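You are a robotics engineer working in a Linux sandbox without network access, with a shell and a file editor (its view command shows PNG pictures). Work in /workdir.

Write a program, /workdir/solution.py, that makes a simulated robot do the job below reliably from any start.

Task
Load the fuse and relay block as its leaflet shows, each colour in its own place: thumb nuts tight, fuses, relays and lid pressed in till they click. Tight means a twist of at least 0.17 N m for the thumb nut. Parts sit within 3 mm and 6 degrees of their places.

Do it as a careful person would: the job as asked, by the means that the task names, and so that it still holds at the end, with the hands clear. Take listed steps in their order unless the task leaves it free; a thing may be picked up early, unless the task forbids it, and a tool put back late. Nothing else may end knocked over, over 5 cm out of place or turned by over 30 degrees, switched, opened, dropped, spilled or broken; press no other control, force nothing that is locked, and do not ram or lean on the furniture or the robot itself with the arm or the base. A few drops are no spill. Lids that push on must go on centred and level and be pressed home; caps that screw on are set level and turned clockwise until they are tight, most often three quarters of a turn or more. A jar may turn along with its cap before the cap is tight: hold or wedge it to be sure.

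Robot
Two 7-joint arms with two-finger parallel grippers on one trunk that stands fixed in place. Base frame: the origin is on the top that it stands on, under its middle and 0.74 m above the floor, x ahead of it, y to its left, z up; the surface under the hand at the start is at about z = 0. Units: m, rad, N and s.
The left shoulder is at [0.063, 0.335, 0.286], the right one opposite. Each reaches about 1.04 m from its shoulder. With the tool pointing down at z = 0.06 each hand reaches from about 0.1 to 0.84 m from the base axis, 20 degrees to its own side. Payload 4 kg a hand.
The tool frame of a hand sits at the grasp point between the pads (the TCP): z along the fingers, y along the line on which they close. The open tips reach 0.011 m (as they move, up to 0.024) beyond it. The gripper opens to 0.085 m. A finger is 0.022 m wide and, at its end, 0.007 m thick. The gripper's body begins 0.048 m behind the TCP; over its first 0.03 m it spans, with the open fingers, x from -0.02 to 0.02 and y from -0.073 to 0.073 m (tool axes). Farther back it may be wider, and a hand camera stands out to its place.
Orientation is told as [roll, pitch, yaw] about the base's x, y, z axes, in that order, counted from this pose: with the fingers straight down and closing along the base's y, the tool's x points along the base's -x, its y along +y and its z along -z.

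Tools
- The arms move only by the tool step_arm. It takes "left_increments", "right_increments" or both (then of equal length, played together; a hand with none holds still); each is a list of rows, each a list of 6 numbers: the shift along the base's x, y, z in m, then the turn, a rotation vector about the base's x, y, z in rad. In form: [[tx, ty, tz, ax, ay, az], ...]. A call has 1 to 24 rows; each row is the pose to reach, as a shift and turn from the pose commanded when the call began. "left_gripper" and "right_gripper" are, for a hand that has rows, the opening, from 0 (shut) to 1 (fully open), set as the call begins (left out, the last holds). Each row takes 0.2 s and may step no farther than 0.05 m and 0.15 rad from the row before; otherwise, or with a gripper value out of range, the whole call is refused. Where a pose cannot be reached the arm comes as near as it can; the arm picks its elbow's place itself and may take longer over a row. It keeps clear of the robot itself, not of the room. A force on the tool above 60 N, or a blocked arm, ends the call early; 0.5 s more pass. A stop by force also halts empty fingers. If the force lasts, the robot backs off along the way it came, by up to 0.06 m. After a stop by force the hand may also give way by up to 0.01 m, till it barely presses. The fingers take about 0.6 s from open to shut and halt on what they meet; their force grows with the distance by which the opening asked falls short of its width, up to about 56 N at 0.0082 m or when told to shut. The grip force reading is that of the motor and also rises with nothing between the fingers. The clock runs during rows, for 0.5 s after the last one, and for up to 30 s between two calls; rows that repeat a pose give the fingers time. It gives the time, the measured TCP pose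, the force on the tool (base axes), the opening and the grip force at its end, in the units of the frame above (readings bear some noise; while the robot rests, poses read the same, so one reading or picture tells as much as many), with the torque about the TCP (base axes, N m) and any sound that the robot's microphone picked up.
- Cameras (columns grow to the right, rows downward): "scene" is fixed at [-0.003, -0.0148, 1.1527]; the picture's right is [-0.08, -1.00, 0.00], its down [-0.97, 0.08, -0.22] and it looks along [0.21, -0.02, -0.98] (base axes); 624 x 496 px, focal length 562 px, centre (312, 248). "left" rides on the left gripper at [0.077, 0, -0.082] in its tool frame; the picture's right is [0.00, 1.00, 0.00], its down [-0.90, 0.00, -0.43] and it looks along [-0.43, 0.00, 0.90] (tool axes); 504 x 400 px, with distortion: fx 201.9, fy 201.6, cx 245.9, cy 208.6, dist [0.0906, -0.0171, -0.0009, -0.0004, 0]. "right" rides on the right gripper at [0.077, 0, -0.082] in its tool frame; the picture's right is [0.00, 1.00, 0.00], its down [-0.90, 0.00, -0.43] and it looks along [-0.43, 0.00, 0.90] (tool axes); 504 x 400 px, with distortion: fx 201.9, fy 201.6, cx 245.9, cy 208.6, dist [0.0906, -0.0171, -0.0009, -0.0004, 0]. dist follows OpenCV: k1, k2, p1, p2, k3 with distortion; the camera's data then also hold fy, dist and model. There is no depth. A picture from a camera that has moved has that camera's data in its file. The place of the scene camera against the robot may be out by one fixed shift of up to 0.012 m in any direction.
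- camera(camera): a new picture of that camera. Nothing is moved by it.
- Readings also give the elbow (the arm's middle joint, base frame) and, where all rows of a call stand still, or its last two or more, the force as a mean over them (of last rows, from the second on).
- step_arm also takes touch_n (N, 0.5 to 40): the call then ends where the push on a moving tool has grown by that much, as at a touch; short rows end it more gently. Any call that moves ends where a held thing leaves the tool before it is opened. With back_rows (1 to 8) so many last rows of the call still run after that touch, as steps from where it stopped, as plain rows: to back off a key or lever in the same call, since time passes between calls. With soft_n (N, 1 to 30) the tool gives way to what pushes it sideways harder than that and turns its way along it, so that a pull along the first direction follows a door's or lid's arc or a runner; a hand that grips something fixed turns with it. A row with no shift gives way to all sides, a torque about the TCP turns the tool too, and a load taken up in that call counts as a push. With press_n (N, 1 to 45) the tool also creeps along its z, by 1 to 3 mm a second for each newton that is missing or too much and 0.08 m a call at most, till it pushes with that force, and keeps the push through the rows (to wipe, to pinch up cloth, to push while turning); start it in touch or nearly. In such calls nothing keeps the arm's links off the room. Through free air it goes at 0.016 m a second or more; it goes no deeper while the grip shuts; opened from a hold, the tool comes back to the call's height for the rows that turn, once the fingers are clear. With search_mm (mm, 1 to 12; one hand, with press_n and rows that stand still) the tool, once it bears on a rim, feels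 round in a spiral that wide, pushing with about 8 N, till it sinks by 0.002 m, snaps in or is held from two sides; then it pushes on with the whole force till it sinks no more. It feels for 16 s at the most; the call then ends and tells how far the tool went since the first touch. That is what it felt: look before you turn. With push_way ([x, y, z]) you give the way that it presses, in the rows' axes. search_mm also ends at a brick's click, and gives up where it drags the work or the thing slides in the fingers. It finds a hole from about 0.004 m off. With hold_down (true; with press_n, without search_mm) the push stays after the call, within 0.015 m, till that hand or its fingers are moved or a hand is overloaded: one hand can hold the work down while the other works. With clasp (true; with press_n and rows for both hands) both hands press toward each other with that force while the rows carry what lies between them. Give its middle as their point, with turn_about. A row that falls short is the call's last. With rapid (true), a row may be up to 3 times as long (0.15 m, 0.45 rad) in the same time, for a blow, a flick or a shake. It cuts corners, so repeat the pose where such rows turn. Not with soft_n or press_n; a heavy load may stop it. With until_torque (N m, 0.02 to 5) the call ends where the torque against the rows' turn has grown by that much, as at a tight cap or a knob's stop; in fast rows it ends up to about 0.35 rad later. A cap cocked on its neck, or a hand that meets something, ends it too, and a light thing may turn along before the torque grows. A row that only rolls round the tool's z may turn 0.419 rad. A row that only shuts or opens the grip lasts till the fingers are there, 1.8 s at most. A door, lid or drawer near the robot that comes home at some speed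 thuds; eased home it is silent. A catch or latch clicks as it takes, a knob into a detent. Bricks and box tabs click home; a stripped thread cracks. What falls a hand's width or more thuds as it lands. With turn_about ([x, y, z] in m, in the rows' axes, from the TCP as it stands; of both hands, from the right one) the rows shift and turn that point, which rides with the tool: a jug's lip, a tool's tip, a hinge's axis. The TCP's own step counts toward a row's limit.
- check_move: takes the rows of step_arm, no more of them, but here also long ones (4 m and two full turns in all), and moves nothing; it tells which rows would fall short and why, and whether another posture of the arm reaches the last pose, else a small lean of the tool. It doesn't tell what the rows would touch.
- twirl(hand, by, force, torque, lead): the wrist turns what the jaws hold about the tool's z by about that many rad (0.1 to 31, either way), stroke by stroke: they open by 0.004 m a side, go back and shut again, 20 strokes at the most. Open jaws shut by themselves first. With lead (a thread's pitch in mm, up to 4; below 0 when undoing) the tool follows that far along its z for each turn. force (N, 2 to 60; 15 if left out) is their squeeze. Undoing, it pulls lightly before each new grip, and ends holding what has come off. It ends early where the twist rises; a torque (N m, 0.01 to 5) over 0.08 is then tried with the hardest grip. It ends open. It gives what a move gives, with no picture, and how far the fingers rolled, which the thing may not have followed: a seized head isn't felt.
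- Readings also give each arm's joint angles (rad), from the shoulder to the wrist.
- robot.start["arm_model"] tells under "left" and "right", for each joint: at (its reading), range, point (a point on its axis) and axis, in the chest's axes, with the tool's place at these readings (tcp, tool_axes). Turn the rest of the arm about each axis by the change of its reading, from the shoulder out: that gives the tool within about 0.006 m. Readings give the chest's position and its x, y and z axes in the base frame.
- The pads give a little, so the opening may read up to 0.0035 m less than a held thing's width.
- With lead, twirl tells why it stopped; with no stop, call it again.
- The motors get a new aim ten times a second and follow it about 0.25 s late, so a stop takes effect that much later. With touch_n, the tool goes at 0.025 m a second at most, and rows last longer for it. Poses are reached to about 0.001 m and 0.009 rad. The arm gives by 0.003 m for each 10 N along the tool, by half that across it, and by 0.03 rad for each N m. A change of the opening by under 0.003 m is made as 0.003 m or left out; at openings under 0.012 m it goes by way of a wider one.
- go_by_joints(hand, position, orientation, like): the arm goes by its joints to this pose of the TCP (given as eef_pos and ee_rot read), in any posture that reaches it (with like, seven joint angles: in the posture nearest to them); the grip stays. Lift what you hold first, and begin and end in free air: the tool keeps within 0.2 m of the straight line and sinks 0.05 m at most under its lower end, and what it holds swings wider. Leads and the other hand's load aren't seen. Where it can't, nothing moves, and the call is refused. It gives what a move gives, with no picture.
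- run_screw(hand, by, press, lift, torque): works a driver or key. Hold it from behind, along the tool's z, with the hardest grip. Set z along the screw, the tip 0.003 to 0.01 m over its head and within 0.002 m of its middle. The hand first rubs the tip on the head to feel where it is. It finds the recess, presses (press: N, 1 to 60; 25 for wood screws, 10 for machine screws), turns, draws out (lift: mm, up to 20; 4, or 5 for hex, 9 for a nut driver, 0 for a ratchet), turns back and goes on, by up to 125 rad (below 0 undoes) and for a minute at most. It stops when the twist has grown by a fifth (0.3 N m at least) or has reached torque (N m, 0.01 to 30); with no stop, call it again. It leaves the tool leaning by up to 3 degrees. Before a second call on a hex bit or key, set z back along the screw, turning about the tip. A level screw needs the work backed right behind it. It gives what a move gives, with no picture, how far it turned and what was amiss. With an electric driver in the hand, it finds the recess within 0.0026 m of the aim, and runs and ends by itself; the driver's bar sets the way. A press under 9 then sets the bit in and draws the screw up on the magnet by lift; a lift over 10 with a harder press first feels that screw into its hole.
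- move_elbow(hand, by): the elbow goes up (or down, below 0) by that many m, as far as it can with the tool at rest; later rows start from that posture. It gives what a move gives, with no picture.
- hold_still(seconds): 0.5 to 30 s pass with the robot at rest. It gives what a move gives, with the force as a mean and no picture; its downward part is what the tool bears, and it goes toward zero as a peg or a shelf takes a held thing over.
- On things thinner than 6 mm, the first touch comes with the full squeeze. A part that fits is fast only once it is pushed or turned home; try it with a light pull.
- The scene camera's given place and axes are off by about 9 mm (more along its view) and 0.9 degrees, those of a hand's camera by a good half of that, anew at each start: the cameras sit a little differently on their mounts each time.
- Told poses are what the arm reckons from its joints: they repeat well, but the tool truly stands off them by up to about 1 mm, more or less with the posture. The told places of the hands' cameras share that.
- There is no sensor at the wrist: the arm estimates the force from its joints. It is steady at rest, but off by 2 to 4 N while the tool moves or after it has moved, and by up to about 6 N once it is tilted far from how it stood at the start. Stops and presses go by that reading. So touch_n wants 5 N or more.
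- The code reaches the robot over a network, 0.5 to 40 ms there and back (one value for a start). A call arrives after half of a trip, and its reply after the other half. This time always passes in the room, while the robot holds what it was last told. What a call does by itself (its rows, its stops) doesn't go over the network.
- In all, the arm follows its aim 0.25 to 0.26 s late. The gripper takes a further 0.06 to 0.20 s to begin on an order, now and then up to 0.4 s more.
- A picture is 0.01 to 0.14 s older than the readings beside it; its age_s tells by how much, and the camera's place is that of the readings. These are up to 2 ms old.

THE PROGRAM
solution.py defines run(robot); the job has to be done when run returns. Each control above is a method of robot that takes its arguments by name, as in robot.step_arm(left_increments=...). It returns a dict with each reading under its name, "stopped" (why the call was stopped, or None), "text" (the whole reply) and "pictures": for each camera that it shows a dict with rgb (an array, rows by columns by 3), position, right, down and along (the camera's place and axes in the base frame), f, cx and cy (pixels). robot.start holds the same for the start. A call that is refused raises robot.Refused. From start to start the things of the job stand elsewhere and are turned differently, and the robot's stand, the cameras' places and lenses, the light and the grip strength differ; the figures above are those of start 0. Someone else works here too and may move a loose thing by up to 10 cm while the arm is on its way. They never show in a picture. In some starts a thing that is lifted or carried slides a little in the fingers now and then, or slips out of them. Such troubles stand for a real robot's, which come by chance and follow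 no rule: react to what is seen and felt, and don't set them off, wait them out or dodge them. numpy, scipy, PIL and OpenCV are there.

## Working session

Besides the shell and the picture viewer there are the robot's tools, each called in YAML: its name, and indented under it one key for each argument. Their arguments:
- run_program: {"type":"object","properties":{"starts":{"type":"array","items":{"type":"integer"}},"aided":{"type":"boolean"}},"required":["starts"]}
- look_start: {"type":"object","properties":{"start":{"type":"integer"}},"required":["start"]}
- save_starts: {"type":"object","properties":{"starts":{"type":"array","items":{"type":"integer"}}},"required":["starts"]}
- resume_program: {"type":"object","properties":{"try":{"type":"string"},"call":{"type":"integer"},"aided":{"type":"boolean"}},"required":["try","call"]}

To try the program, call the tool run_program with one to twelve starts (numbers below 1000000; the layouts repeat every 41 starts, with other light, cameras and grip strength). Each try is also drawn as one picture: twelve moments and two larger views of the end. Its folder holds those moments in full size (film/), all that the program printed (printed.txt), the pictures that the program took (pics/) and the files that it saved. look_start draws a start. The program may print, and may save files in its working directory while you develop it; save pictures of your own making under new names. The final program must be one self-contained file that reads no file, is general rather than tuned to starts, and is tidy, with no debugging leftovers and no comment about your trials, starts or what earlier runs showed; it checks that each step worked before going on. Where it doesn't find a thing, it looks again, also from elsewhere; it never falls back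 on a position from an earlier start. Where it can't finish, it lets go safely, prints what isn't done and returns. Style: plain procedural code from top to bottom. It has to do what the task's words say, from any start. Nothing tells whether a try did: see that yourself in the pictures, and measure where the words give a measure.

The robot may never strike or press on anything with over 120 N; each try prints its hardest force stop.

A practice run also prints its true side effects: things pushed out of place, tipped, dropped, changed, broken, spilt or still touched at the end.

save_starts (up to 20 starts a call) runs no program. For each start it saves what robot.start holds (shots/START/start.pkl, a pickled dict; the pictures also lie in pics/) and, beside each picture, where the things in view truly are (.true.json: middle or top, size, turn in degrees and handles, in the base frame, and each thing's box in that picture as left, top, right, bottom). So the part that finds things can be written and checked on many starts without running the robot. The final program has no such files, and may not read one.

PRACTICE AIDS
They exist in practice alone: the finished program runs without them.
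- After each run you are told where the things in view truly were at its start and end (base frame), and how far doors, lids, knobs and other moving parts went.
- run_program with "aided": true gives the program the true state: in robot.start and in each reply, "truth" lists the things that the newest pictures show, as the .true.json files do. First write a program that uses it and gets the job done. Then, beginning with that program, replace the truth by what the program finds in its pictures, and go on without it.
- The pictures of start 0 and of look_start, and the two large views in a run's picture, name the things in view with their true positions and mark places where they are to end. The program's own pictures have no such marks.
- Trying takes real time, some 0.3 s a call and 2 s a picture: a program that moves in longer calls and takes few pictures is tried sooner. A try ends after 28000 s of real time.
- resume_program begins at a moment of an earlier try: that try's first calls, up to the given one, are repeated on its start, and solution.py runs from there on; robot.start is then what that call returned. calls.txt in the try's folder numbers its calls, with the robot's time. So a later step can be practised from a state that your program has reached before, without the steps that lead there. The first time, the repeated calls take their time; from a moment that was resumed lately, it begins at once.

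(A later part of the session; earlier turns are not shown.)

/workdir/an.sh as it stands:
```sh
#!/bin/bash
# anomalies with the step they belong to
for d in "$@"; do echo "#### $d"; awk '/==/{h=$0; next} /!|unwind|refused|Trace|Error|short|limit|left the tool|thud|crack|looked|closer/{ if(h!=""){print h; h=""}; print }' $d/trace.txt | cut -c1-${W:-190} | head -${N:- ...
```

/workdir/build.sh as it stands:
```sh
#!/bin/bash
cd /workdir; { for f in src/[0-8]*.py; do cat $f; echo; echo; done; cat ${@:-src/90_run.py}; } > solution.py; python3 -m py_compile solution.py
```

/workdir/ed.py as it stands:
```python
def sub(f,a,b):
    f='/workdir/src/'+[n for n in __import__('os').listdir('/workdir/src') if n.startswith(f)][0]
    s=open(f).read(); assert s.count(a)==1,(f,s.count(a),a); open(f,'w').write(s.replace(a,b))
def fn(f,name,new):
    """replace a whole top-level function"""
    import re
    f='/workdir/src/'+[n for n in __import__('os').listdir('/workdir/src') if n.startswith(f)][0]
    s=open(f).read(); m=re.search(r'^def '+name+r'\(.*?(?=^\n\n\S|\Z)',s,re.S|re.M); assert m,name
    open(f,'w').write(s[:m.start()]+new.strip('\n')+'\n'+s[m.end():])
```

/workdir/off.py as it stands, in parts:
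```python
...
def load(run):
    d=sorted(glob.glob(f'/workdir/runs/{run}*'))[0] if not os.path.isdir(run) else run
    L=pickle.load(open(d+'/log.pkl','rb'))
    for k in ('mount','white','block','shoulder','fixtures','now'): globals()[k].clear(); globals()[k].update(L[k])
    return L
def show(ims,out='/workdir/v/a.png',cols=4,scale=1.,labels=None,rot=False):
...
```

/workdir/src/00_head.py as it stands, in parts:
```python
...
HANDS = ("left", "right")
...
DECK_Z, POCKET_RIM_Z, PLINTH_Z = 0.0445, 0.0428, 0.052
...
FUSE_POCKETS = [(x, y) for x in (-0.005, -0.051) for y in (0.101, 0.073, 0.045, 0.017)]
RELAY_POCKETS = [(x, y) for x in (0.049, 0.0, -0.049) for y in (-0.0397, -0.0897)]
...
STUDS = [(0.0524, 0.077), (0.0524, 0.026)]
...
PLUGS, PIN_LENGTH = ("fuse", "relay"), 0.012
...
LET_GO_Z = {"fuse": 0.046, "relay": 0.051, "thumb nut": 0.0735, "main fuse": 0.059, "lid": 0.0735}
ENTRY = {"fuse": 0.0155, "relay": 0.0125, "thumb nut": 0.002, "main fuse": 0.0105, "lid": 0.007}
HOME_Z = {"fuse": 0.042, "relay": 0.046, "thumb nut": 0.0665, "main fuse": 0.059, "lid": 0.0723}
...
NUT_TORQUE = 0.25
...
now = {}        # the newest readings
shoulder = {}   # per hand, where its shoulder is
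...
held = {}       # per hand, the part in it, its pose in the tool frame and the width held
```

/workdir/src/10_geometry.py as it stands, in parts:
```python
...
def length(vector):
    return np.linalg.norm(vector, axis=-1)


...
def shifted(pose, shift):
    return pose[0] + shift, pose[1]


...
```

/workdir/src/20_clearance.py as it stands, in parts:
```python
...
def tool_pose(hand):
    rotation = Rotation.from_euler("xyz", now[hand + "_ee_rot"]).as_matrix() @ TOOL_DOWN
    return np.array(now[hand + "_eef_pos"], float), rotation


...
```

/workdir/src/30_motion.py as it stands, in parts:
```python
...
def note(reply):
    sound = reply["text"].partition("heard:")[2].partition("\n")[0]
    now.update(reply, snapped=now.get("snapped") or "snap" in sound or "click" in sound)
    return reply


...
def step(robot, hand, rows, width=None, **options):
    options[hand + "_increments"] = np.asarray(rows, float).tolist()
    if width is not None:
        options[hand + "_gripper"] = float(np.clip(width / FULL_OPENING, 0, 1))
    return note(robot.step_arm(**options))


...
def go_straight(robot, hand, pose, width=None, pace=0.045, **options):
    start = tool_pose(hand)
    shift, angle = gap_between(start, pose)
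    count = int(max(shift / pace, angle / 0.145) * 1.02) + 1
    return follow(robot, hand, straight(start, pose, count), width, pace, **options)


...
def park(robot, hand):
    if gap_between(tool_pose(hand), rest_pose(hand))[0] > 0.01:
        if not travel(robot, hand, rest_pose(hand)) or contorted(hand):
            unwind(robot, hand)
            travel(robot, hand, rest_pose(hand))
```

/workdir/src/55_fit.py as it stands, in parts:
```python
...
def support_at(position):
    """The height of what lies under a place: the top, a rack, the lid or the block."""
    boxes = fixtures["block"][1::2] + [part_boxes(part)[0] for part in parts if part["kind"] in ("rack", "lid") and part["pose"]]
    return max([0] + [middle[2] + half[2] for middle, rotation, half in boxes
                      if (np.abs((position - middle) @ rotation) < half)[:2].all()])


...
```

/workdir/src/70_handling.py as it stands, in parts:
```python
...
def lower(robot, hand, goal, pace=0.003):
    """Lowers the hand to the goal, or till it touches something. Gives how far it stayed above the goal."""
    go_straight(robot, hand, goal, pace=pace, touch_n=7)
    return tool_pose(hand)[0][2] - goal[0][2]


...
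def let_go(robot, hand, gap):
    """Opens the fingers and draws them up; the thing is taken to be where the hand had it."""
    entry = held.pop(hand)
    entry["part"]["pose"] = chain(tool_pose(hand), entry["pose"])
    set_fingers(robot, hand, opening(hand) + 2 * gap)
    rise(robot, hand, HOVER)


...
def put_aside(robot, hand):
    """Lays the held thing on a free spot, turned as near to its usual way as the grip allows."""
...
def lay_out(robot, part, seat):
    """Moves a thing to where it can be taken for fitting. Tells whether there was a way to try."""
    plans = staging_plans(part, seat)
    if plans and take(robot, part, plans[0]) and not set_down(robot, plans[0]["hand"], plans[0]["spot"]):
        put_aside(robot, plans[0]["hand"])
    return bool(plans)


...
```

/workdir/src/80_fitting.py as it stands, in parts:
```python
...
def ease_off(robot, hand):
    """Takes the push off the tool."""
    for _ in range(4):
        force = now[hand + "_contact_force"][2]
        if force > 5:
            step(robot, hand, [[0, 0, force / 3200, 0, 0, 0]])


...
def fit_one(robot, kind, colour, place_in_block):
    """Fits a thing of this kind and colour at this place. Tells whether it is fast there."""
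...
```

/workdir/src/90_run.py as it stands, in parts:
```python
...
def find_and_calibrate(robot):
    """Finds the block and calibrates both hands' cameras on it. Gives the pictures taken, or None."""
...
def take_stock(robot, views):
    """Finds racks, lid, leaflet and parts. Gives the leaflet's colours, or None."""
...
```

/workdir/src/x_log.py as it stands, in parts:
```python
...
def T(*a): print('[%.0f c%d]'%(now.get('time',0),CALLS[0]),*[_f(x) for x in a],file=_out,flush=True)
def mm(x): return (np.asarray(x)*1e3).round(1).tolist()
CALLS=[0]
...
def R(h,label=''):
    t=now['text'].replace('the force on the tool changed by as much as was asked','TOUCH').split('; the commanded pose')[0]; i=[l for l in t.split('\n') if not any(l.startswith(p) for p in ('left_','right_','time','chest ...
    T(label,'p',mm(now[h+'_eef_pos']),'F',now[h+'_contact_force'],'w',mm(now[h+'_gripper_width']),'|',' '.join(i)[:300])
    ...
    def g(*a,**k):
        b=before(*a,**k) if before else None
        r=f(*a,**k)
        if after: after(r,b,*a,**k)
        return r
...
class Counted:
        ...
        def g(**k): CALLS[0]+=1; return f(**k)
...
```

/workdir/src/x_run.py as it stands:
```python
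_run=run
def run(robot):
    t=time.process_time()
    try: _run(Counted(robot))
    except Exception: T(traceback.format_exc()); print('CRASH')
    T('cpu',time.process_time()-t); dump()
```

```bash
cd /workdir; cat > /tmp/e1.py <<'EOF'
import sys; sys.path.insert(0,'/workdir')
from ed import sub, fn
fn('80','push','''
def push(robot, hand, home):
    """Presses down ever harder, giving way sideways so that nothing jams, till something has
    snapped in with the tool at the height given. Tells whether it has."""
    for force in (15, 24, 32, 39, 45, None):
        if force:
            step(robot, hand, np.zeros((10, 6)), press_n=force, soft_n=2)
        else:
            step(robot, hand, np.outer(np.arange(1, 4) * -0.001, [0, 0, 1, 0, 0, 0]))
        proud = tool_pose(hand)[0][2] - home
        if now["snapped"] and abs(proud) < 0.003:
            return True
        if now["stopped"] or proud < -0.003:
            break
    return False
''')
sub('80','''            stands = lower(robot, hand, shifted(goal, -0.002 * Z)) < 0.015 and now["stopped"]
''','''            proud = lower(robot, hand, shifted(goal, -0.004 * Z)) - 0.004
            stands = now["stopped"] and (-0.002 if now["snapped"] else 0.002) < proud < 0.011
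''')
fn('80','tighten','''
def tighten(robot, hand, goal):
    """Runs the held thumb nut down its stud, with the fingertips kept above the main fuse, till
    the twist has twice risen to the torque asked. Tells whether the nut is down and tight."""
    travel_down, turned, stops = LET_GO_Z["thumb nut"] - HOME_Z["thumb nut"], 0, 0
    for _ in range(12):
        reply = note(robot.twirl(hand=hand, by=12, force=15, torque=NUT_TORQUE, lead=1000 * NUT_PITCH))
        turned += abs(reply["fingers rolled"])
        sunk = turned * NUT_PITCH / (2 * np.pi)
        stops = stops + 1 if "rose to the torque" in (reply["stopped"] or "") else 0
        if stops >= 2:
            return sunk > travel_down - 0.001
        go_straight(robot, hand, (goal[0] - min(sunk, travel_down) * Z, tool_pose(hand)[1]))
    return False
''')
sub('00','NUT_TORQUE = 0.25','NUT_TORQUE, NUT_PITCH = 0.25, 0.00125')
fn('80','feel_way_in','''
def feel_way_in(robot, hand, goal):
    """Lowers the held thing into its place, feeling round where it bears on a rim. The pins of
    a fuse or relay are pushed on into their contacts. Tells whether the thing is in."""
    kind = held[hand]["part"]["kind"]
    short = lower(robot, hand, shifted(goal, (ENTRY[kind] + 0.006) * Z))
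    short = lower(robot, hand, goal, 0.0015) if short < 0.002 else short + ENTRY[kind]
    entered = 0.008 if kind in PLUGS else 0.003
    if entered < short < ENTRY[kind] + 0.005:
        step(robot, hand, np.zeros((2, 6)), press_n=9, search_mm=4, push_way=[0, 0, -1])
        short = tool_pose(hand)[0][2] - goal[0][2]
    if kind in PLUGS and 0.0015 < short < entered:
        go_straight(robot, hand, shifted(tool_pose(hand), -(short + 0.004) * Z), pace=0.0015, touch_n=13)
        short = tool_pose(hand)[0][2] - goal[0][2]
    return short < 0.003
''')
sub('80','''    if kind == "thumb nut":
        done = tighten(robot, hand)
    elif kind == "lid":
        done = push(robot, hand, goal[0][2] + HOME_Z[kind] - LET_GO_Z[kind])
        ease_off(robot, hand)
    else:
        done = True
    let_go(robot, hand, 0.0035)
''','''    if kind == "thumb nut":
        done = tighten(robot, hand, goal)
    elif kind == "lid":
        done = push(robot, hand, goal[0][2] + HOME_Z[kind] - LET_GO_Z[kind])
    else:
        done = True
    ease_off(robot, hand)
    let_go(robot, hand, 0.0035)
''')
sub('80','''        if (not plans or plans[0]["value"] < good - 1.5 * part["laid_out"]) and lay_out(robot, part, seat):
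''','''        if on_grey(part):
            plans = []
        if (not plans or plans[0]["value"] < good - 1.5 * part["laid_out"]) and lay_out(robot, part, seat):
''')
sub('70','''def close_ups(''','''def on_grey(part):
    """Whether a thing lies on the block or the lid, against which its pins hardly show."""
    return part["kind"] != "lid" and support_at(part["pose"][0]) >= DECK_Z


def close_ups(''')
sub('70','''    part.update(pose=None, laid_out=False)
''','''    part.update(dropped=on_grey(part), pose=None, laid_out=False)
''')
sub('70','''    part["dropped"] = length(spot[1][2] * [0, 1, 1] if part["kind"] in PLUGS else spot[1][2, :2]) > 0.1
''','''    part["dropped"] |= length(spot[1][2] * [0, 1, 1] if part["kind"] in PLUGS else spot[1][2, :2]) > 0.1
''')
sub('55','''np.sort(around[0] / around[1])''','''np.sort(around[0] / np.maximum(around[1], 1e-9))''')
sub('x_log','''lambda r,b,robot,hand: (R(hand,'    tight %s'%r)))''','''lambda r,b,robot,hand,goal: (R(hand,'    tight True' if r else '  !not tight')))''')
sub('x_log','''        def g(**k): CALLS[0]+=1; return f(**k)''','''        def g(**k):
            CALLS[0]+=1; r=f(**k)
            if n=='twirl': T('      twirl',r.get('fingers rolled'),mm(r[k['hand']+'_eef_pos']),r['stopped'],r[k['hand']+'_wrist_torque'])
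            return r''')
EOF
python3 /tmp/e1.py; grep -n "fingers rolled" runs/012_start0/*.txt | head -3; python3 - <<'EOF'
import pickle
L=pickle.load(open('/workdir/runs/019_start3/log.pkl','rb'))
print({k:v for k,v in L['now'].items() if k not in ('truth','text','arm_model')})
EOF
```

```text
runs/012_start0/trace.txt:37:[288] twirl p [327.5 -13.5  99.7] F [-0.7, 1.0, 0.4] M [-0.14, -0.26, 0.0] w 0.0357 0.0 | fingers rolled: 12.008 strokes: 5
runs/012_start0/trace.txt:38:[288] {'stopped': None, 'time': 288.0, 'taken': '', 'arm_model': {'left': {'at': [0.48503, 0.21153, -0.24662, 1.47568, 0.05166, 1.46049, 2.4096], 'range': [[-3.05433, 3.05433], [-2.19911, 2.19911], [-3.05433, 3.05433], [0.03491, 2.53073], [-3.05433, 3.05433], [-2.04204, 2.04204], [-3.05433, 3.05433]], 'point': [[0.06, 0.33, -0.1283], [0.0625, 0.3348, 0.0], [0.1045, 0.3198, 0.2057], [0.1394, 0.2944, 0.4117], [0.2892, 0.1512, 0.3892], [0.3674, 0.0807, 0.3775], [0.3674, 0.0805, 0.2101]], 'axis': [[0.0, 0.0, -1.0], [0.4663, 0.8846, 0.0], [0.1857, -0.0979, 0.9777], [0.6633, 0.7466, -0.0512], [0.7393, -0.6644, -0.1098], [0.6684, 0.7438, 0.0], [0.0002, -0.0002, -1.0]], 'slides': [False, False, False, False, False, False, False], 'tcp': [0.3674, 0.0805, 0.068], 'tool_axes': [[-1.0, 0.0001, -0.0002], [0.0001, 1.0, -0.0002], [0.0002, -0.0002, -1.0]]}, 'right': {'at': [-0.60266, 0.59882, -1.34495, 1.45473, 0.58032, 1.54078, 2.42374], 'range': [[-3.05433, 3.05433], [-2.19911, 2.19911], [-3.05433, 3.05433], [0.03491, 2.53073], [-3.05433, 3.05433], [-2.04204, 2.04204], [-3.05433, 3.05433]], 'point': [[0.06, -0.33, -0.1283], [0.057, -0.3344, 0.0], [0.151, -0.4069, 0.1738], [0.2453, -0.47, 0.3511], [0.399, -0.3291, 0.3484], [0.4787, -0.2595, 0.3453], [0.4785, -0.2591, 0.1778]], 'axis': [[0.0, 0.0, 1.0], [0.5669, 0.8238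, 0.0], [-0.4643, 0.3195, -0.826], [-0.5363, 0.6408, 0.5493], [-0.7539, -0.6564, 0.0297], [-0.6566, 0.7542, 0.0015], [0.0007, -0.0014, 1.0]], 'slides': [False, False, False, False, False, False, False], 'tcp': [0.4784, -0.2589, 0.0358], 'tool_axes': [[-1.0, 0.0015, 0.0007], [0.0015, 1.0, 0.0014], [-0.0007, 0.0014, -1.0]]}}, "right joints allow a turn about the tool's z of": [1.745, -6.283], 'fingers rolled': 12.008, 'strokes': 5}
runs/012_start0/trace.txt:40:[346] twirl p [327.9 -13.7  99.9] F [-0.2, 0.2, 0.6] M [-0.07, -0.16, -0.2] w 0.0357 0.1 | fingers rolled: 12.008 strokes: 6
{'stopped': None, 'time': 2084.5, 'left_eef_pos': [0.3456, 0.624, 0.3314], 'left_ee_rot': [-0.002, 0.003, -2.341], 'left_contact_force': [1.3, -2.5, -1.5], 'left_wrist_torque': [0.42, 0.32, 0.08], 'left_gripper_width': 0.0212, 'left_finger_force': 0.1, 'left_joint angles': [-0.651, 0.236, 0.195, 1.51, -0.044, 1.398, 0.049], 'left_elbow': [0.1362, 0.3949, 0.695], 'right_eef_pos': [0.3457, -0.6234, 0.3301], 'right_ee_rot': [0.0, -0.002, 2.342], 'right_contact_force': [0.6, 0.5, 2.9], 'right_wrist_torque': [-0.2, 0.15, 0.17], 'right_gripper_width': 0.0, 'right_finger_force': 52.8, 'right_joint angles': [-0.426, 0.251, 0.496, 1.517, -0.12, 1.407, 0.129], 'right_elbow': [0.1551, -0.3801, 0.693], 'chest position': [-0.0002, 0.0001, 0.2857], 'chest axes': [[1.0, 0.0001, 0.0], [-0.0001, 1.0, 0.0], [0.0, 0.0, 1.0]], 'snapped': True, "left joints allow a turn about the tool's z of": [3.142, -4.014], "right joints allow a turn about the tool's z of": [4.014, -3.142], 'left_mean force': [-0.48, -3.1, 0.15], 'right_mean force': [0.54, 0.49, 2.89], 'fingers rolled': 1.588, 'strokes': 3, 'stopped in row 11 (left hand)': "the force on the tool changed by as much as was asked; the commanded pose now lies on the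 row's line, as far along as the tool got", 'stopped in row 13 (left hand)': "the force on the tool changed by as much as was asked; the commanded pose now lies on the row's line, as far along as the tool got", 'stopped in row 10 (left hand)': "the force on the tool changed by as much as was asked; the commanded pose now lies on the row's line, as far along as the tool got", 'heard': 'snap', 'stopped in row 11 (right hand)': "the force on the tool changed by as much as was asked; the commanded pose now lies on the row's line, as far along as the tool got", 'stopped in row 14 (left hand)': "the force on the tool changed by as much as was asked; the commanded pose now lies on the row's line, as far along as the tool got", 'stopped in row 12 (right hand)': "the force on the tool changed by as much as was asked; the commanded pose now lies on the row's line, as far along as the tool got", 'stopped in row 10 (right hand)': "the force on the tool changed by as much as was asked; the commanded pose now lies on the row's line, as far along as the tool got", 'stopped in row 13 (right hand)': "the force on the tool changed by as much as was asked; the commanded pose now lies on the row's line, as far along as the tool got", 'the right tool went since the first touch': [-0.0003, 0.002, -0.0033], 'stopped in row 9 (left hand)': "the force on the tool changed by as much as was asked; the commanded pose now lies on the row's line, as far along as the tool got"}
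```

```bash
cd /workdir; cat > /tmp/e2.py <<'EOF'
import sys; sys.path.insert(0,'/workdir')
from ed import sub, fn
fn('90','load_block','''
def load_block(robot):
    """Goes through the leaflet's steps, striking each off the list of what is undone."""
    views = find_and_calibrate(robot)
    colours = views and take_stock(robot, views)
    if not colours:
        print("The leaflet could not be read." if views else "The block was not found.")
        return
    steps = ([("main fuse", "orange", (*np.mean(STUDS, 0), np.pi / 2))] + [("thumb nut", "red", (*stud, 0)) for stud in STUDS]
             + [("fuse", colour, (*pocket, np.pi / 2)) for colour, pocket in zip(colours, FUSE_POCKETS)]
             + [("relay", colour, (*pocket, 0)) for colour, pocket in zip(colours[len(FUSE_POCKETS):], RELAY_POCKETS)]
             + [("lid", "grey", (0, 0, np.pi / 2))])
    undone[:] = [f"{colour} {kind}" for kind, colour, _ in steps]
    for kind, colour, place_in_block in steps:
        if not fit_one(robot, kind, colour, place_in_block):
            return
        undone.pop(0)
''')
fn('90','run','''
def withdraw(robot):
    """Lays down whatever the hands still hold, and takes them away."""
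    for hand in list(held):
        put_aside(robot, hand)
    for hand in HANDS:
        park(robot, hand)


def run(robot):
    for state in (now, shoulder, mount, white, block, fixtures, parts, setbacks, held):
        state.clear()
    undone[:] = ["the whole job"]
    note(robot.start)
    for hand in HANDS:
        points = robot.start["arm_model"][hand]["point"]
        shoulder[hand] = np.array([*points[0][:2], points[1][2]]) + robot.start["chest position"]
    for stage in (load_block, withdraw):
        try:
            stage(robot)
        except robot.Refused as refusal:
            print("The robot refused a move:", refusal)
    print("Not done: " + ", ".join(undone) if undone else "The block is loaded and its lid is on.")
''')
sub('00','''setbacks = []   #''','''undone = []     # the steps that are still to do
setbacks = []   #''')
EOF
python3 /tmp/e2.py; ./build.sh src/90_run.py src/x_log.py src/x_run.py
```

```text
(no output)
```

run_program:
  starts: [2,7,19,28,4,5]
  aided: true

```text
start 2: the program ran to its end; ended at 1556 s after 727 calls; force stops 0; side effects: none; picture: runs/021_start2/film.png
truly, at the start (base frame, m): main fuse middle [0.132, 0.221, 0.007], turned -174.0 degrees; maxi fuse middle [0.094, -0.18, 0.005], turned 51.0 degrees; maxi fuse middle [0.568, -0.262, 0.005], turned -86.0 degrees; maxi fuse middle [0.202, -0.14, 0.005], turned 180.0 degrees; maxi fuse middle [0.079, -0.245, 0.005], turned 38.0 degrees; maxi fuse middle [0.453, -0.098, 0.005], turned 39.0 degrees; maxi fuse middle [0.111, 0.07, 0.005], turned 42.0 degrees; maxi fuse middle [0.393, -0.383, 0.005], turned -179.0 degrees; maxi fuse middle [0.207, -0.026, 0.005], turned -157.0 degrees; plug-in relay middle [0.142, -0.313, 0.011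], turned 128.0 degrees; plug-in relay middle [0.461, -0.428, 0.011], turned -60.0 degrees; plug-in relay middle [0.46, 0.14, 0.011], turned -34.0 degrees; plug-in relay middle [0.202, -0.389, 0.011], turned 73.0 degrees; plug-in relay middle [0.275, -0.394, 0.011], turned -155.0 degrees; plug-in relay middle [0.472, -0.03, 0.011], turned 136.0 degrees; thumb nut middle [0.45, 0.308, 0.013], turned -1.0 degrees
truly, at the end (base frame, m): main fuse middle [0.377, 0.111, 0.059], turned -89.0 degrees; maxi fuse middle [0.274, 0.161, 0.042], turned -90.0 degrees; maxi fuse middle [0.274, 0.133, 0.042], turned -90.0 degrees; maxi fuse middle [0.274, 0.105, 0.042], turned -90.0 degrees; maxi fuse middle [0.32, 0.133, 0.041], turned -90.0 degrees; maxi fuse middle [0.32, 0.161, 0.042], turned -90.0 degrees; maxi fuse middle [0.274, 0.077, 0.042], turned -90.0 degrees; maxi fuse middle [0.32, 0.105, 0.042], turned -90.0 degrees; maxi fuse middle [0.32, 0.077, 0.042], turned -90.0 degrees; plug-in relay middle [0.325, -0.03, 0.046], turned -90.0 degrees; plug-in relay middle [0.374, 0.02, 0.046], turned -90.0 degrees; plug-in relay middle [0.325, 0.02, 0.046], turned -90.0 degrees; plug-in relay middle [0.276, 0.02, 0.046], turned -90.0 degrees; plug-in relay middle [0.276, -0.03, 0.046], turned -90.0 degrees; plug-in relay middle [0.374, -0.03, 0.046], turned -90.0 degrees; thumb nut middle [0.377, 0.086, 0.066], turned -91.0 degrees
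The block is loaded and its lid is on.

start 7: the program ran to its end; ended at 1825 s after 875 calls; force stops 0; side effects: none; picture: runs/021_start7/film.png
truly, at the start (base frame, m): main fuse middle [0.22, 0.462, 0.007], turned 110.0 degrees; maxi fuse middle [0.187, -0.093, 0.005], turned -10.0 degrees; maxi fuse middle [0.137, 0.109, 0.005], turned 110.0 degrees; maxi fuse middle [0.211, 0.091, 0.005], turned -174.0 degrees; maxi fuse middle [0.094, -0.164, 0.005], turned 115.0 degrees; maxi fuse middle [0.547, -0.281, 0.005], turned 83.0 degrees; maxi fuse middle [0.228, 0.002, 0.005], turned -90.0 degrees; maxi fuse middle [0.563, -0.246, 0.005], turned -47.0 degrees; maxi fuse middle [0.206, 0.253, 0.005], turned 18.0 degrees; plug-in relay middle [0.464, 0.061, 0.011], turned -95.0 degrees; plug-in relay middle [0.455, -0.001, 0.011], turned 151.0 degrees; plug-in relay middle [0.593, -0.143, 0.011], turned 32.0 degrees; plug-in relay middle [0.417, -0.078, 0.025], turned -90.0 degrees; plug-in relay middle [0.399, -0.291, 0.011], turned -142.0 degrees; plug-in relay middle [0.329, -0.314, 0.011], turned -109.0 degrees; thumb nut middle [0.449, 0.191, 0.013], turned 173.0 degrees
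truly, at the end (base frame, m): main fuse middle [0.377, 0.211, 0.059], turned -89.0 degrees; maxi fuse middle [0.274, 0.261, 0.042], turned -90.0 degrees; maxi fuse middle [0.274, 0.233, 0.042], turned -90.0 degrees; maxi fuse middle [0.274, 0.205, 0.041], turned -90.0 degrees; maxi fuse middle [0.274, 0.177, 0.041], turned -90.0 degrees; maxi fuse middle [0.32, 0.261, 0.041], turned -90.0 degrees; maxi fuse middle [0.32, 0.233, 0.041], turned -90.0 degrees; maxi fuse middle [0.32, 0.205, 0.041], turned -90.0 degrees; maxi fuse middle [0.32, 0.177, 0.042], turned -90.0 degrees; plug-in relay middle [0.276, 0.12, 0.046], turned -90.0 degrees; plug-in relay middle [0.276, 0.07, 0.046], turned -90.0 degrees; plug-in relay middle [0.374, 0.07, 0.046], turned -90.0 degrees; plug-in relay middle [0.325, 0.07, 0.046], turned 90.0 degrees; plug-in relay middle [0.374, 0.12, 0.046], turned 90.0 degrees; plug-in relay middle [0.325, 0.12, 0.046], turned -90.0 degrees; thumb nut middle [0.377, 0.236, 0.066], turned -70.0 degrees
The block is loaded and its lid is on.

start 19: the program ran to its end; ended at 1784 s after 843 calls; force stops 0; side effects: none; picture: runs/021_start19/film.png
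truly, at the start (base frame, m): main fuse middle [0.464, 0.029, 0.007], turned 107.0 degrees; maxi fuse middle [0.463, -0.484, 0.005], turned -69.0 degrees; maxi fuse middle [0.391, -0.204, 0.005], turned 51.0 degrees; maxi fuse middle [0.167, -0.031, 0.005], turned 161.0 degrees; maxi fuse middle [0.439, -0.076, 0.005], turned -138.0 degrees; maxi fuse middle [0.643, -0.358, 0.005], turned 158.0 degrees; maxi fuse middle [0.068, -0.173, 0.005], turned 16.0 degrees; maxi fuse middle [0.235, -0.181, 0.005], turned -104.0 degrees; maxi fuse middle [0.173, -0.262, 0.005], turned -27.0 degrees; plug-in relay middle [0.482, -0.136, 0.011], turned -70.0 degrees; plug-in relay middle [0.121, -0.091, 0.011], turned 5.0 degrees; plug-in relay middle [0.483, -0.212, 0.011], turned 176.0 degrees; plug-in relay middle [0.176, -0.411, 0.011], turned -40.0 degrees; plug-in relay middle [0.273, -0.517, 0.011], turned 164.0 degrees; plug-in relay middle [0.321, -0.199, 0.014], turned -58.0 degrees; thumb nut middle [0.394, 0.137, 0.013], turned 166.0 degrees
truly, at the end (base frame, m): main fuse middle [0.377, 0.012, 0.059], turned -90.0 degrees; maxi fuse middle [0.32, 0.005, 0.042], turned 90.0 degrees; maxi fuse middle [0.32, 0.061, 0.042], turned 90.0 degrees; maxi fuse middle [0.274, 0.005, 0.042], turned 90.0 degrees; maxi fuse middle [0.32, 0.033, 0.042], turned -90.0 degrees; maxi fuse middle [0.274, 0.033, 0.042], turned 90.0 degrees; maxi fuse middle [0.274, -0.023, 0.042], turned -90.0 degrees; maxi fuse middle [0.274, 0.061, 0.041], turned -90.0 degrees; maxi fuse middle [0.32, -0.023, 0.042], turned 90.0 degrees; plug-in relay middle [0.276, -0.08, 0.046], turned -90.0 degrees; plug-in relay middle [0.276, -0.13, 0.046], turned -90.0 degrees; plug-in relay middle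 [0.374, -0.13, 0.046], turned -90.0 degrees; plug-in relay middle [0.325, -0.13, 0.047], turned -90.0 degrees; plug-in relay middle [0.374, -0.08, 0.046], turned 90.0 degrees; plug-in relay middle [0.325, -0.08, 0.046], turned -90.0 degrees; thumb nut middle [0.377, 0.036, 0.066], turned -65.0 degrees
The block is loaded and its lid is on.

start 28: the program ran to its end; ended at 1738 s after 815 calls; force stops 0; side effects: none; picture: runs/021_start28/film.png
truly, at the start (base frame, m): main fuse middle [0.184, -0.018, 0.007], turned 173.0 degrees; maxi fuse middle [0.556, -0.541, 0.005], turned -98.0 degrees; maxi fuse middle [0.328, -0.629, 0.005], turned 84.0 degrees; maxi fuse middle [0.392, -0.306, 0.005], turned -153.0 degrees; maxi fuse middle [0.453, -0.308, 0.005], turned 83.0 degrees; maxi fuse middle [0.496, -0.246, 0.005], turned -17.0 degrees; maxi fuse middle [0.153, -0.174, 0.005], turned -93.0 degrees; maxi fuse middle [0.188, -0.348, 0.005], turned -90.0 degrees; maxi fuse middle [0.31, -0.303, 0.006], turned -86.0 degrees; plug-in relay middle [0.428, -0.236, 0.011], turned 149.0 degrees; plug-in relay middle [0.4, -0.586, 0.011], turned 172.0 degrees; plug-in relay middle [0.469, -0.121, 0.011], turned 32.0 degrees; plug-in relay middle [0.642, -0.536, 0.011], turned -117.0 degrees; plug-in relay middle [0.606, -0.441, 0.011], turned -18.0 degrees; thumb nut middle [0.086, 0.155, 0.013], turned -113.0 degrees; thumb nut middle [0.141, 0.28, 0.013], turned -133.0 degrees
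truly, at the end (base frame, m): main fuse middle [0.377, -0.088, 0.059], turned -89.0 degrees; maxi fuse middle [0.32, -0.095, 0.042], turned 90.0 degrees; maxi fuse middle [0.32, -0.039, 0.042], turned 90.0 degrees; maxi fuse middle [0.32, -0.123, 0.042], turned 90.0 degrees; maxi fuse middle [0.274, -0.123, 0.041], turned 90.0 degrees; maxi fuse middle [0.274, -0.067, 0.041], turned 90.0 degrees; maxi fuse middle [0.32, -0.067, 0.041], turned 90.0 degrees; maxi fuse middle [0.274, -0.039, 0.041], turned 90.0 degrees; maxi fuse middle [0.274, -0.095, 0.042], turned 90.0 degrees; plug-in relay middle [0.325, -0.229, 0.046], turned -90.0 degrees; plug-in relay middle [0.276, -0.23, 0.046], turned -90.0 degrees; plug-in relay middle [0.325, -0.18, 0.046], turned -90.0 degrees; plug-in relay middle [0.276, -0.18, 0.047], turned -90.0 degrees; plug-in relay middle [0.374, -0.18, 0.047], turned -90.0 degrees; plug-in relay middle [0.374, -0.229, 0.046], turned -90.0 degrees; thumb nut middle [0.377, -0.114, 0.066], turned 0.0 degrees
The block is loaded and its lid is on.

start 4: the program ran to its end; ended at 1846 s after 901 calls; force stops 0; side effects: none; picture: runs/021_start4/film.png
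truly, at the start (base frame, m): main fuse middle [0.364, 0.37, 0.007], turned 150.0 degrees; maxi fuse middle [0.057, -0.134, 0.005], turned -100.0 degrees; maxi fuse middle [0.157, 0.062, 0.005], turned 10.0 degrees; maxi fuse middle [0.195, -0.107, 0.005], turned 179.0 degrees; maxi fuse middle [0.342, -0.339, 0.005], turned 12.0 degrees; maxi fuse middle [0.191, -0.027, 0.005], turned -136.0 degrees; maxi fuse middle [0.478, -0.289, 0.005], turned 5.0 degrees; maxi fuse middle [0.456, 0.107, 0.005], turned 50.0 degrees; maxi fuse middle [0.483, 0.034, 0.005], turned -120.0 degrees; plug-in relay middle [0.377, -0.28, 0.011], turned 103.0 degrees; plug-in relay middle [0.555, -0.142, 0.011], turned 58.0 degrees; plug-in relay middle [0.274, 0.001, 0.011], turned -110.0 degrees; plug-in relay middle [0.154, 0.152, 0.011], turned 42.0 degrees; plug-in relay middle [0.1, -0.022, 0.011], turned 41.0 degrees; plug-in relay middle [0.423, -0.017, 0.011], turned 4.0 degrees; thumb nut middle [0.141, 0.263, 0.013], turned 43.0 degrees
truly, at the end (base frame, m): main fuse middle [0.377, 0.211, 0.059], turned -91.0 degrees; maxi fuse middle [0.32, 0.205, 0.041], turned -90.0 degrees; maxi fuse middle [0.32, 0.261, 0.043], turned -90.0 degrees; maxi fuse middle [0.274, 0.205, 0.042], turned -90.0 degrees; maxi fuse middle [0.32, 0.233, 0.041], turned -90.0 degrees; maxi fuse middle [0.274, 0.233, 0.041], turned -90.0 degrees; maxi fuse middle [0.274, 0.177, 0.041], turned -90.0 degrees; maxi fuse middle [0.274, 0.261, 0.042], turned -90.0 degrees; maxi fuse middle [0.32, 0.177, 0.042], turned -90.0 degrees; plug-in relay middle [0.325, 0.07, 0.046], turned -90.0 degrees; plug-in relay middle [0.276, 0.07, 0.046], turned -90.0 degrees; plug-in relay middle [0.325, 0.12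, 0.046], turned -90.0 degrees; plug-in relay middle [0.276, 0.12, 0.046], turned -90.0 degrees; plug-in relay middle [0.374, 0.12, 0.046], turned -90.0 degrees; plug-in relay middle [0.374, 0.07, 0.046], turned 90.0 degrees; thumb nut middle [0.377, 0.186, 0.066], turned 29.0 degrees
The block is loaded and its lid is on.

start 5: the program ran to its end; ended at 2193 s after 1107 calls; force stops 0; side effects: none; picture: runs/021_start5/film.png
truly, at the start (base frame, m): main fuse middle [0.229, 0.112, 0.007], turned -22.0 degrees; maxi fuse middle [0.239, -0.48, 0.005], turned -9.0 degrees; maxi fuse middle [0.599, -0.411, 0.005], turned -154.0 degrees; maxi fuse middle [0.187, -0.316, 0.005], turned 63.0 degrees; maxi fuse middle [0.201, -0.204, 0.005], turned 87.0 degrees; maxi fuse middle [0.135, -0.394, 0.005], turned -109.0 degrees; maxi fuse middle [0.5, -0.051, 0.005], turned 28.0 degrees; maxi fuse middle [0.373, -0.518, 0.005], turned 17.0 degrees; maxi fuse middle [0.298, -0.495, 0.005], turned 24.0 degrees; plug-in relay middle [0.433, -0.209, 0.011], turned 149.0 degrees; plug-in relay middle [0.127, -0.129, 0.011], turned -8.0 degrees; plug-in relay middle [0.605, -0.32, 0.011], turned 82.0 degrees; plug-in relay middle [0.188, -0.129, 0.011], turned 55.0 degrees; plug-in relay middle [0.473, -0.522, 0.011], turned -117.0 degrees; plug-in relay middle [0.181, -0.467, 0.011], turned -90.0 degrees; thumb nut middle [0.126, 0.256, 0.013], turned 65.0 degrees
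truly, at the end (base frame, m): main fuse middle [0.378, 0.011, 0.059], turned 90.0 degrees; maxi fuse middle [0.274, 0.061, 0.042], turned 90.0 degrees; maxi fuse middle [0.274, 0.033, 0.042], turned -90.0 degrees; maxi fuse middle [0.274, 0.005, 0.042], turned 90.0 degrees; maxi fuse middle [0.32, 0.033, 0.042], turned -90.0 degrees; maxi fuse middle [0.32, 0.061, 0.042], turned -90.0 degrees; maxi fuse middle [0.274, -0.023, 0.042], turned -90.0 degrees; maxi fuse middle [0.32, 0.005, 0.042], turned 90.0 degrees; maxi fuse middle [0.32, -0.023, 0.042], turned 90.0 degrees; plug-in relay middle [0.325, -0.13, 0.046], turned -90.0 degrees; plug-in relay middle [0.374, -0.08, 0.046], turned -90.0 degrees; plug-in relay middle [0.374, -0.13, 0.046], turned -90.0 degrees; plug-in relay middle [0.276, -0.08, 0.046], turned 90.0 degrees; plug-in relay middle [0.276, -0.13, 0.046], turned -90.0 degrees; plug-in relay middle [0.325, -0.08, 0.046], turned 90.0 degrees; thumb nut middle [0.377, -0.014, 0.066], turned -10.0 degrees
The block is loaded and its lid is on.
```

```bash
cd /workdir; ./an.sh runs/021_*; grep -h "twirl\|tight" runs/021_start2/trace.txt | cut -c1-200; tail -qn1 runs/021_*/trace.txt
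```

```text
#### runs/021_start19
[24 c8]     unwind right [1.75, -0.29, 2.4, 1.52, 0.2, 1.42, -0.15] [-0.8, 0.23, -0.01, 1.45, 0.0, 1.46, -0.01]
[139 c92]     unwind left [-0.02, 0.36, 1.1, 1.52, -0.31, 1.46, 0.34] [-0.82, 0.24, -0.04, 1.44, 0.01, 1.46, -0.01]
[780 c250] == blue fuse [-5.0, 73.0]
[791 c258]     short right [0.214, 0.248, 0.027] [1.34, 0.68, 0.33, -0.06, 0.25, 0.23] right hand would fall short: row 11, 12, 13, 14, 15 (row 11: joint 6 at its end (1 is at the shoulder);
[791 c258]    !travel failed right [0.214, 0.248, 0.067] None [0.92, 0.86, 0.53, 1.51, -0.36, 1.14, 0.46]
[791 c258]   !put aside
[811 c268]     unwind right [-0.03, 0.36, 1.11, 1.52, -0.32, 1.46, 0.35] [-0.83, 0.24, -0.02, 1.44, 0.01, 1.46, -0.0]
[1401 c624] == purple relay [0.0, -39.7]
[1413 c633]   closer [320.4, -198.6, 14.8] up[0.96, 0.27, 0.07] true-bel [0.6, -0.4, -0.8] tilt 90 yaw -58.0
[1473 c672] == teal relay [0.0, -89.7]
[1500 c687]   !not in [0.4, 0.2, 5.2]
[1501 c688]   !put aside
#### runs/021_start2
[152 c118]     unwind right [-1.45, 0.38, -0.94, 1.48, 0.3, 1.45, -0.29] [-0.83, 0.24, -0.04, 1.44, 0.01, 1.47, -0.0]
[1366 c618] == teal relay [0.0, -89.7]
[1378 c626]     short left [0.344, -0.03, 0.075] [-0.62, 0.62, 0.29, -0.46, 0.64, 0.62] left hand would fall short: row 7, 8, 9, 10, 11, 12, 13, 14, 15, 16, 17, 18 (row 7: joint 4 at its end
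[1386 c628]     unwind left [0.57, 1.31, -1.1, 1.37, 0.42, 0.69, 1.17] [1.04, 0.23, -0.04, 1.45, 0.01, 1.46, 0.0]
#### runs/021_start28
[11 c5]     unwind left [-0.12, 0.31, 0.95, 1.52, -0.26, 1.44, 0.28] [-0.83, 0.24, -0.02, 1.44, 0.0, 1.46, 0.0]
[156 c121]     unwind right [-0.12, 0.3, 0.93, 1.53, -0.24, 1.43, 0.27] [-0.83, 0.24, -0.03, 1.44, 0.0, 1.46, -0.0]
[1152 c464] == yellow fuse [-51.0, 45.0]
[1171 c475]   closer [310.3, -303.7, 4.5] up[1.0, 0.0, 0.0] true-bel [-0.3, 0.7, 1.5] tilt 79 yaw -86.0
[1447 c639] == teal relay [0.0, -89.7]
[1461 c647]   !lost teal relay [158.1, -437.1, 69.7] True
[1462 c648]   !take failed
[1483 c666]   closer [166.6, -441.0, 11.0] up[1.0, 0.0, 0.0] true-bel [1.4, -1.0, -0.0] tilt 90 yaw 125.0
[1483 c666]   looked for teal relay [166.6, -441.0, 11.0] up[1.0, 0.0, 0.0] None true-bel [1.4, -1.0, -0.0] tilt 90 yaw 125.0
[1603 c737] == black relay [-49.0, -89.7]
[1624 c750]   closer [426.3, -234.5, 11.0] up[1.0, 0.0, 0.0] true-bel [1.7, -1.5, 0.0] tilt 90 yaw 149.0
#### runs/021_start4
[16 c7]     unwind right [-0.03, 0.34, 1.08, 1.53, -0.3, 1.45, 0.33] [-0.82, 0.24, -0.02, 1.44, 0.0, 1.47, -0.0]
[167 c124]     unwind right [-0.03, 0.35, 1.09, 1.53, -0.31, 1.45, 0.34] [-0.82, 0.24, -0.02, 1.44, 0.01, 1.46, -0.01]
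[454 c176] == red thumb nut [52.4, 26.0]
[464 c184]     short right [0.455, 0.196, 0.035] [0.85, 0.6, 0.33, 0.17, -0.2, -2.42] right hand would fall short: row 8, 9, 10, 11, 12, 13, 14, 15, 16 (row 8: joint 4, 6 at its end (1 is at
[464 c185]     short right [0.455, 0.196, 0.035] [0.85, 0.6, 0.33, 0.17, -0.2, -2.42] right hand would fall short: row 21, 22, 23, 24 (row 21: joint 7 at its end (1 is at the shoulder); shor
[464 c185]    !travel failed right [0.455, 0.196, 0.075] None [1.27, 0.94, -0.05, 1.17, -0.24, 1.09, -1.3]
[464 c185]   !put aside
[582 c246]   !not tight p [376.8, 186.9, 99.8] F [-0.4, -0.7, -1.1] w 0.0 | 
[585 c248]   !lost red thumb nut [377.4, 186.7, 66.5] True
[613 c268]   closer [358.8, 189.7, 60.0] up[0.0, -0.95, -0.31] true-bel [0.2, 0.3, -1.0] tilt 105 yaw 77.0
[613 c268]   looked for red thumb nut [358.8, 189.7, 60.0] up[0.0, -0.95, -0.31] None true-bel [0.2, 0.3, -1.0] tilt 105 yaw 77.0
[619 c271]   !lost red thumb nut [358.8, 189.7, 60.0] False
[619 c271]   !take failed
[651 c292]   closer [357.2, 190.2, 56.7] up[0.0, 1.0, 0.0] true-bel [1.8, -0.2, 2.3] tilt 105 yaw 77.0
[651 c292]   looked for red thumb nut [357.2, 190.2, 56.7] up[0.0, 1.0, 0.0] None true-bel [1.8, -0.2, 2.3] tilt 105 yaw 77.0
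[683 c308]   !lost red thumb nut [456.2, 399.8, 12.5] False
[703 c326]   closer [456.0, 398.3, 12.5] up[0.0, 0.0, 1.0] true-bel [-0.0, -0.3, 0.5] tilt 0 yaw 49.0
[703 c326]   looked for red thumb nut [456.0, 398.3, 12.5] up[0.0, 0.0, 1.0] None true-bel [-0.0, -0.3, 0.5] tilt 0 yaw 49.0
[1578 c737] == purple relay [0.0, -39.7]
[1613 c755]     unwind right [-0.09, 0.32, 0.99, 1.53, -0.27, 1.44, 0.3] [-0.82, 0.24, -0.02, 1.44, 0.01, 1.46, -0.01]
#### runs/021_start5
[12 c5]     unwind left [-0.08, 0.33, 1.02, 1.53, -0.28, 1.44, 0.31] [-0.83, 0.24, -0.03, 1.44, 0.0, 1.46, -0.0]
[29 c12]     unwind right [1.73, -0.29, 2.39, 1.52, 0.2, 1.41, -0.16] [-0.81, 0.23, -0.02, 1.45, 0.01, 1.45, 0.0]
[444 c162] == red thumb nut [52.4, 26.0]
[474 c183]       step p [215.8, 122.9, 80.2] F [-0.3, -1.6, 0.7] w 0.0 | stopped in row 3 (right hand): the held thing left the tool
[474 c183]   !lost red thumb nut [215.8, 122.9, 80.2] True
[475 c184]   !take failed
[497 c202]   closer [216.3, 122.8, 12.5] up[0.0, 0.0, 1.0] true-bel [-0.3, -0.8, 0.5] tilt 0 yaw 46.0
[497 c202]   looked for red thumb nut [216.3, 122.8, 12.5] up[0.0, 0.0, 1.0] None true-bel [-0.3, -0.8, 0.5] tilt 0 yaw 46.0
[808 c268] == blue fuse [-5.0, 73.0]
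[819 c276]     short left [0.614, 0.284, 0.025] [-0.08, 0.56, 0.33, -0.0, -0.0, -0.96] left hand would fall short: row 10, 11, 12, 13, 14, 15 (row 10: joint 4, 6 at its end (1 is at the shou
[819 c276]    !travel failed left [0.614, 0.284, 0.065] None [1.07, 0.86, -0.43, 1.45, 0.4, 0.92, 0.02]
[819 c276]   !put aside
[847 c292]     short left [0.577, 0.245, 0.025] [-0.16, 0.52, 0.33, -0.0, -0.0, 1.73] left hand would fall short: row 7, 8, 9, 10, 11, 12, 13, 14, 15, 16 (row 7: joint 6 at its end (1 is at 
[847 c292]    !travel failed left [0.577, 0.245, 0.065] None [1.0, 0.9, -0.53, 1.42, 0.5, 0.96, 0.44]
[847 c292]   !put aside
[1085 c436] == green fuse [-51.0, 73.0]
[1104 c445]       step p [218.2, 126.2, 190.5] F [0.1, -1.8, 0.9] w 0.0 | heard: thud stopped in row 24 (right hand): the held thing left the tool
[1104 c445]    !travel failed right [0.219, 0.126, 0.065] stopped in row 24 (right hand): the held thing left the tool; the commanded pose is now the measured one [0.95, 0.56, -0.44, 1.55, 0
[1104 c445]   !lost green fuse [218.2, 126.2, 190.5] True
[1130 c466]   closer [199.9, 151.0, 4.5] up[1.0, 0.0, 0.0] true-bel [0.1, -1.0, 0.5] tilt 90 yaw 19.0
[1130 c466]   looked for green fuse [199.9, 151.0, 4.5] up[1.0, 0.0, 0.0] None true-bel [0.1, -1.0, 0.5] tilt 90 yaw 19.0
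[1206 c510] == yellow fuse [-51.0, 45.0]
[1254 c539]   !not in [0.4, -0.7, 3.1]
[1255 c540]   !put aside
[1259 c542]       step p [227.8, 141.6, 152.9] F [2.8, -1.1, -0.6] w 0.0 | heard: thud stopped in row 13 (left hand): the held thing left the tool
[1259 c542]    !travel failed left [0.229, 0.144, 0.063] stopped in row 13 (left hand): the held thing left the tool; the commanded pose is now the measured one [-0.57, 1.03, -1.28, 2.08, 0.
[1259 c542]   !lost yellow fuse [227.8, 141.6, 152.9] True
[1278 c561]   closer [151.3, 257.6, 4.5] up[1.0, 0.0, 0.0] true-bel [-0.3, 0.4, 0.5] tilt 90 yaw -102.0
[1278 c561]   looked for yellow fuse [151.3, 257.6, 4.5] up[1.0, 0.0, 0.0] None true-bel [-0.3, 0.4, 0.5] tilt 90 yaw -102.0
[1305 c573]       step p [165.3, 185.6, 59.2] F [-0.2, -2.1, 1.1] w 0.0 | stopped in row 7 (right hand): the held thing left the tool
[1305 c573]    !travel failed right [0.217, 0.238, 0.067] stopped in row 7 (right hand): the held thing left the tool; the commanded pose is now the measured one [1.0, 0.84, -0.66, 1.68, 0.7
[1305 c573]   !lost yellow fuse [165.3, 185.6, 59.2] True
[1333 c593]   closer [155.6, 181.5, 4.5] up[1.0, 0.0, 0.0] true-bel [0.4, -0.5, 0.5] tilt 90 yaw -40.0
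[1333 c593]   looked for yellow fuse [155.6, 181.5, 4.5] up[1.0, 0.0, 0.0] None true-bel [0.4, -0.5, 0.5] tilt 90 yaw -40.0
[1393 c633] == blue fuse [-51.0, 17.0]
[1408 c643]   closer [500.6, -50.1, 4.5] up[1.0, 0.0, 0.0] true-bel [-0.6, -0.9, 0.5] tilt 90 yaw 28.0
[1487 c687] == black relay [49.0, -39.7]
[1538 c716]   !not in [-0.6, -0.8, 5.3]
[1540 c717]   !put aside
[1563 c732]       step p [296.0, 114.6, 172.7] F [1.8, -0.4, -0.5] w 0.0 | heard: thud stopped in row 10 (left hand): the held thing left the tool
#### runs/021_start7
[16 c7]     unwind right [-0.01, 0.37, 1.14, 1.52, -0.34, 1.47, 0.36] [-0.81, 0.24, -0.02, 1.44, 0.01, 1.46, -0.01]
[97 c67]     unwind right [-0.13, 0.3, 0.92, 1.53, -0.24, 1.43, 0.26] [-0.81, 0.23, -0.01, 1.45, 0.0, 1.46, 0.0]
[682 c208] == green fuse [-5.0, 101.0]
[706 c222]   closer [546.8, -282.5, 4.5] up[1.0, 0.0, 0.0] true-bel [0.2, 1.5, 0.5] tilt 90 yaw 83.0
[814 c289] == red fuse [-5.0, 45.0]
[867 c320]   !not in [0.5, 0.2, 3.2]
[869 c322]   !put aside
[1490 c683] == teal relay [0.0, -89.7]
[1508 c693]   closer [416.6, -79.1, 25.0] up[0.0, 0.0, 1.0] true-bel [0.4, 1.1, 0.0] tilt 0 yaw -90.0
[1534 c706]       step p [325.0, 69.1, 145.1] F [-0.2, -2.1, -2.5] w 0.0 | heard: thud stopped in row 8 (left hand): the held thing left the tool
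[1534 c706]    !travel failed left [0.324, 0.07, 0.124] stopped in row 8 (left hand): the held thing left the tool; the commanded pose is now the measured one [0.24, 0.47, -0.72, 1.98, 0.42,
[1534 c706]   !lost teal relay [325.0, 69.1, 145.1] True
[1564 c728]   closer [341.5, -33.5, 19.0] up[0.0, 0.0, -1.0] true-bel [0.5, 0.5, 0.0] tilt 180 yaw 164.0
[1564 c728]   looked for teal relay [341.5, -33.5, 19.0] up[0.0, 0.0, -1.0] None true-bel [0.5, 0.5, 0.0] tilt 180 yaw 164.0
[224 c154]       twirl 12.008 [377.0, 136.3, 98.6] None [-0.08, -0.11, 0.15]
[272 c156]       twirl 12.008 [377.8, 137.2, 95.8] None [-0.07, -0.39, 0.2]
[321 c158]       twirl 12.008 [375.8, 136.3, 94.3] None [-0.03, -0.03, 0.16]
[379 c160]       twirl 1.553 [377.5, 137.2, 93.4] the twist at the wrist rose to the torque asked for [-0.06, -0.27, 0.17]
[403 c162]       twirl 0.017 [377.4, 137.1, 93.3] the twist at the wrist rose to the torque asked for [0.15, -0.09, 0.18]
[415 c162]     tight True p [377.4, 137.1, 93.3] F [-1.9, -1.2, 0.2] w 35.5 | fingers rolled: 0.017 strokes: 2 stopped: the twist at the wrist rose to the torque asked for
[442 c180]       twirl 12.008 [377.4, 86.0, 99.5] None [0.07, 0.17, 0.18]
[498 c182]       twirl 12.008 [377.2, 86.1, 95.6] None [0.0, 0.16, 0.04]
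[558 c184]       twirl 12.008 [377.2, 85.8, 93.0] None [0.22, 0.05, 0.04]
[618 c186]       twirl 1.588 [377.5, 86.1, 92.9] the twist at the wrist rose to the torque asked for [0.26, 0.07, 0.09]
[634 c188]       twirl 0.0 [377.7, 86.0, 92.7] the twist at the wrist rose to the torque asked for [0.06, 0.24, 0.23]
[644 c188]     tight True p [377.7, 86.0, 92.7] F [0.3, -0.9, -0.1] w 35.5 | fingers rolled: 0.0 strokes: 2 stopped: the twist at the wrist rose to the torque asked for
[1784 c843] cpu 84.6756
[1556 c727] cpu 53.1347
[1738 c815] cpu 56.8633
[1846 c901] cpu 66.6996
[2193 c1107] cpu 102.0161
[1825 c875] cpu 73.8141
```

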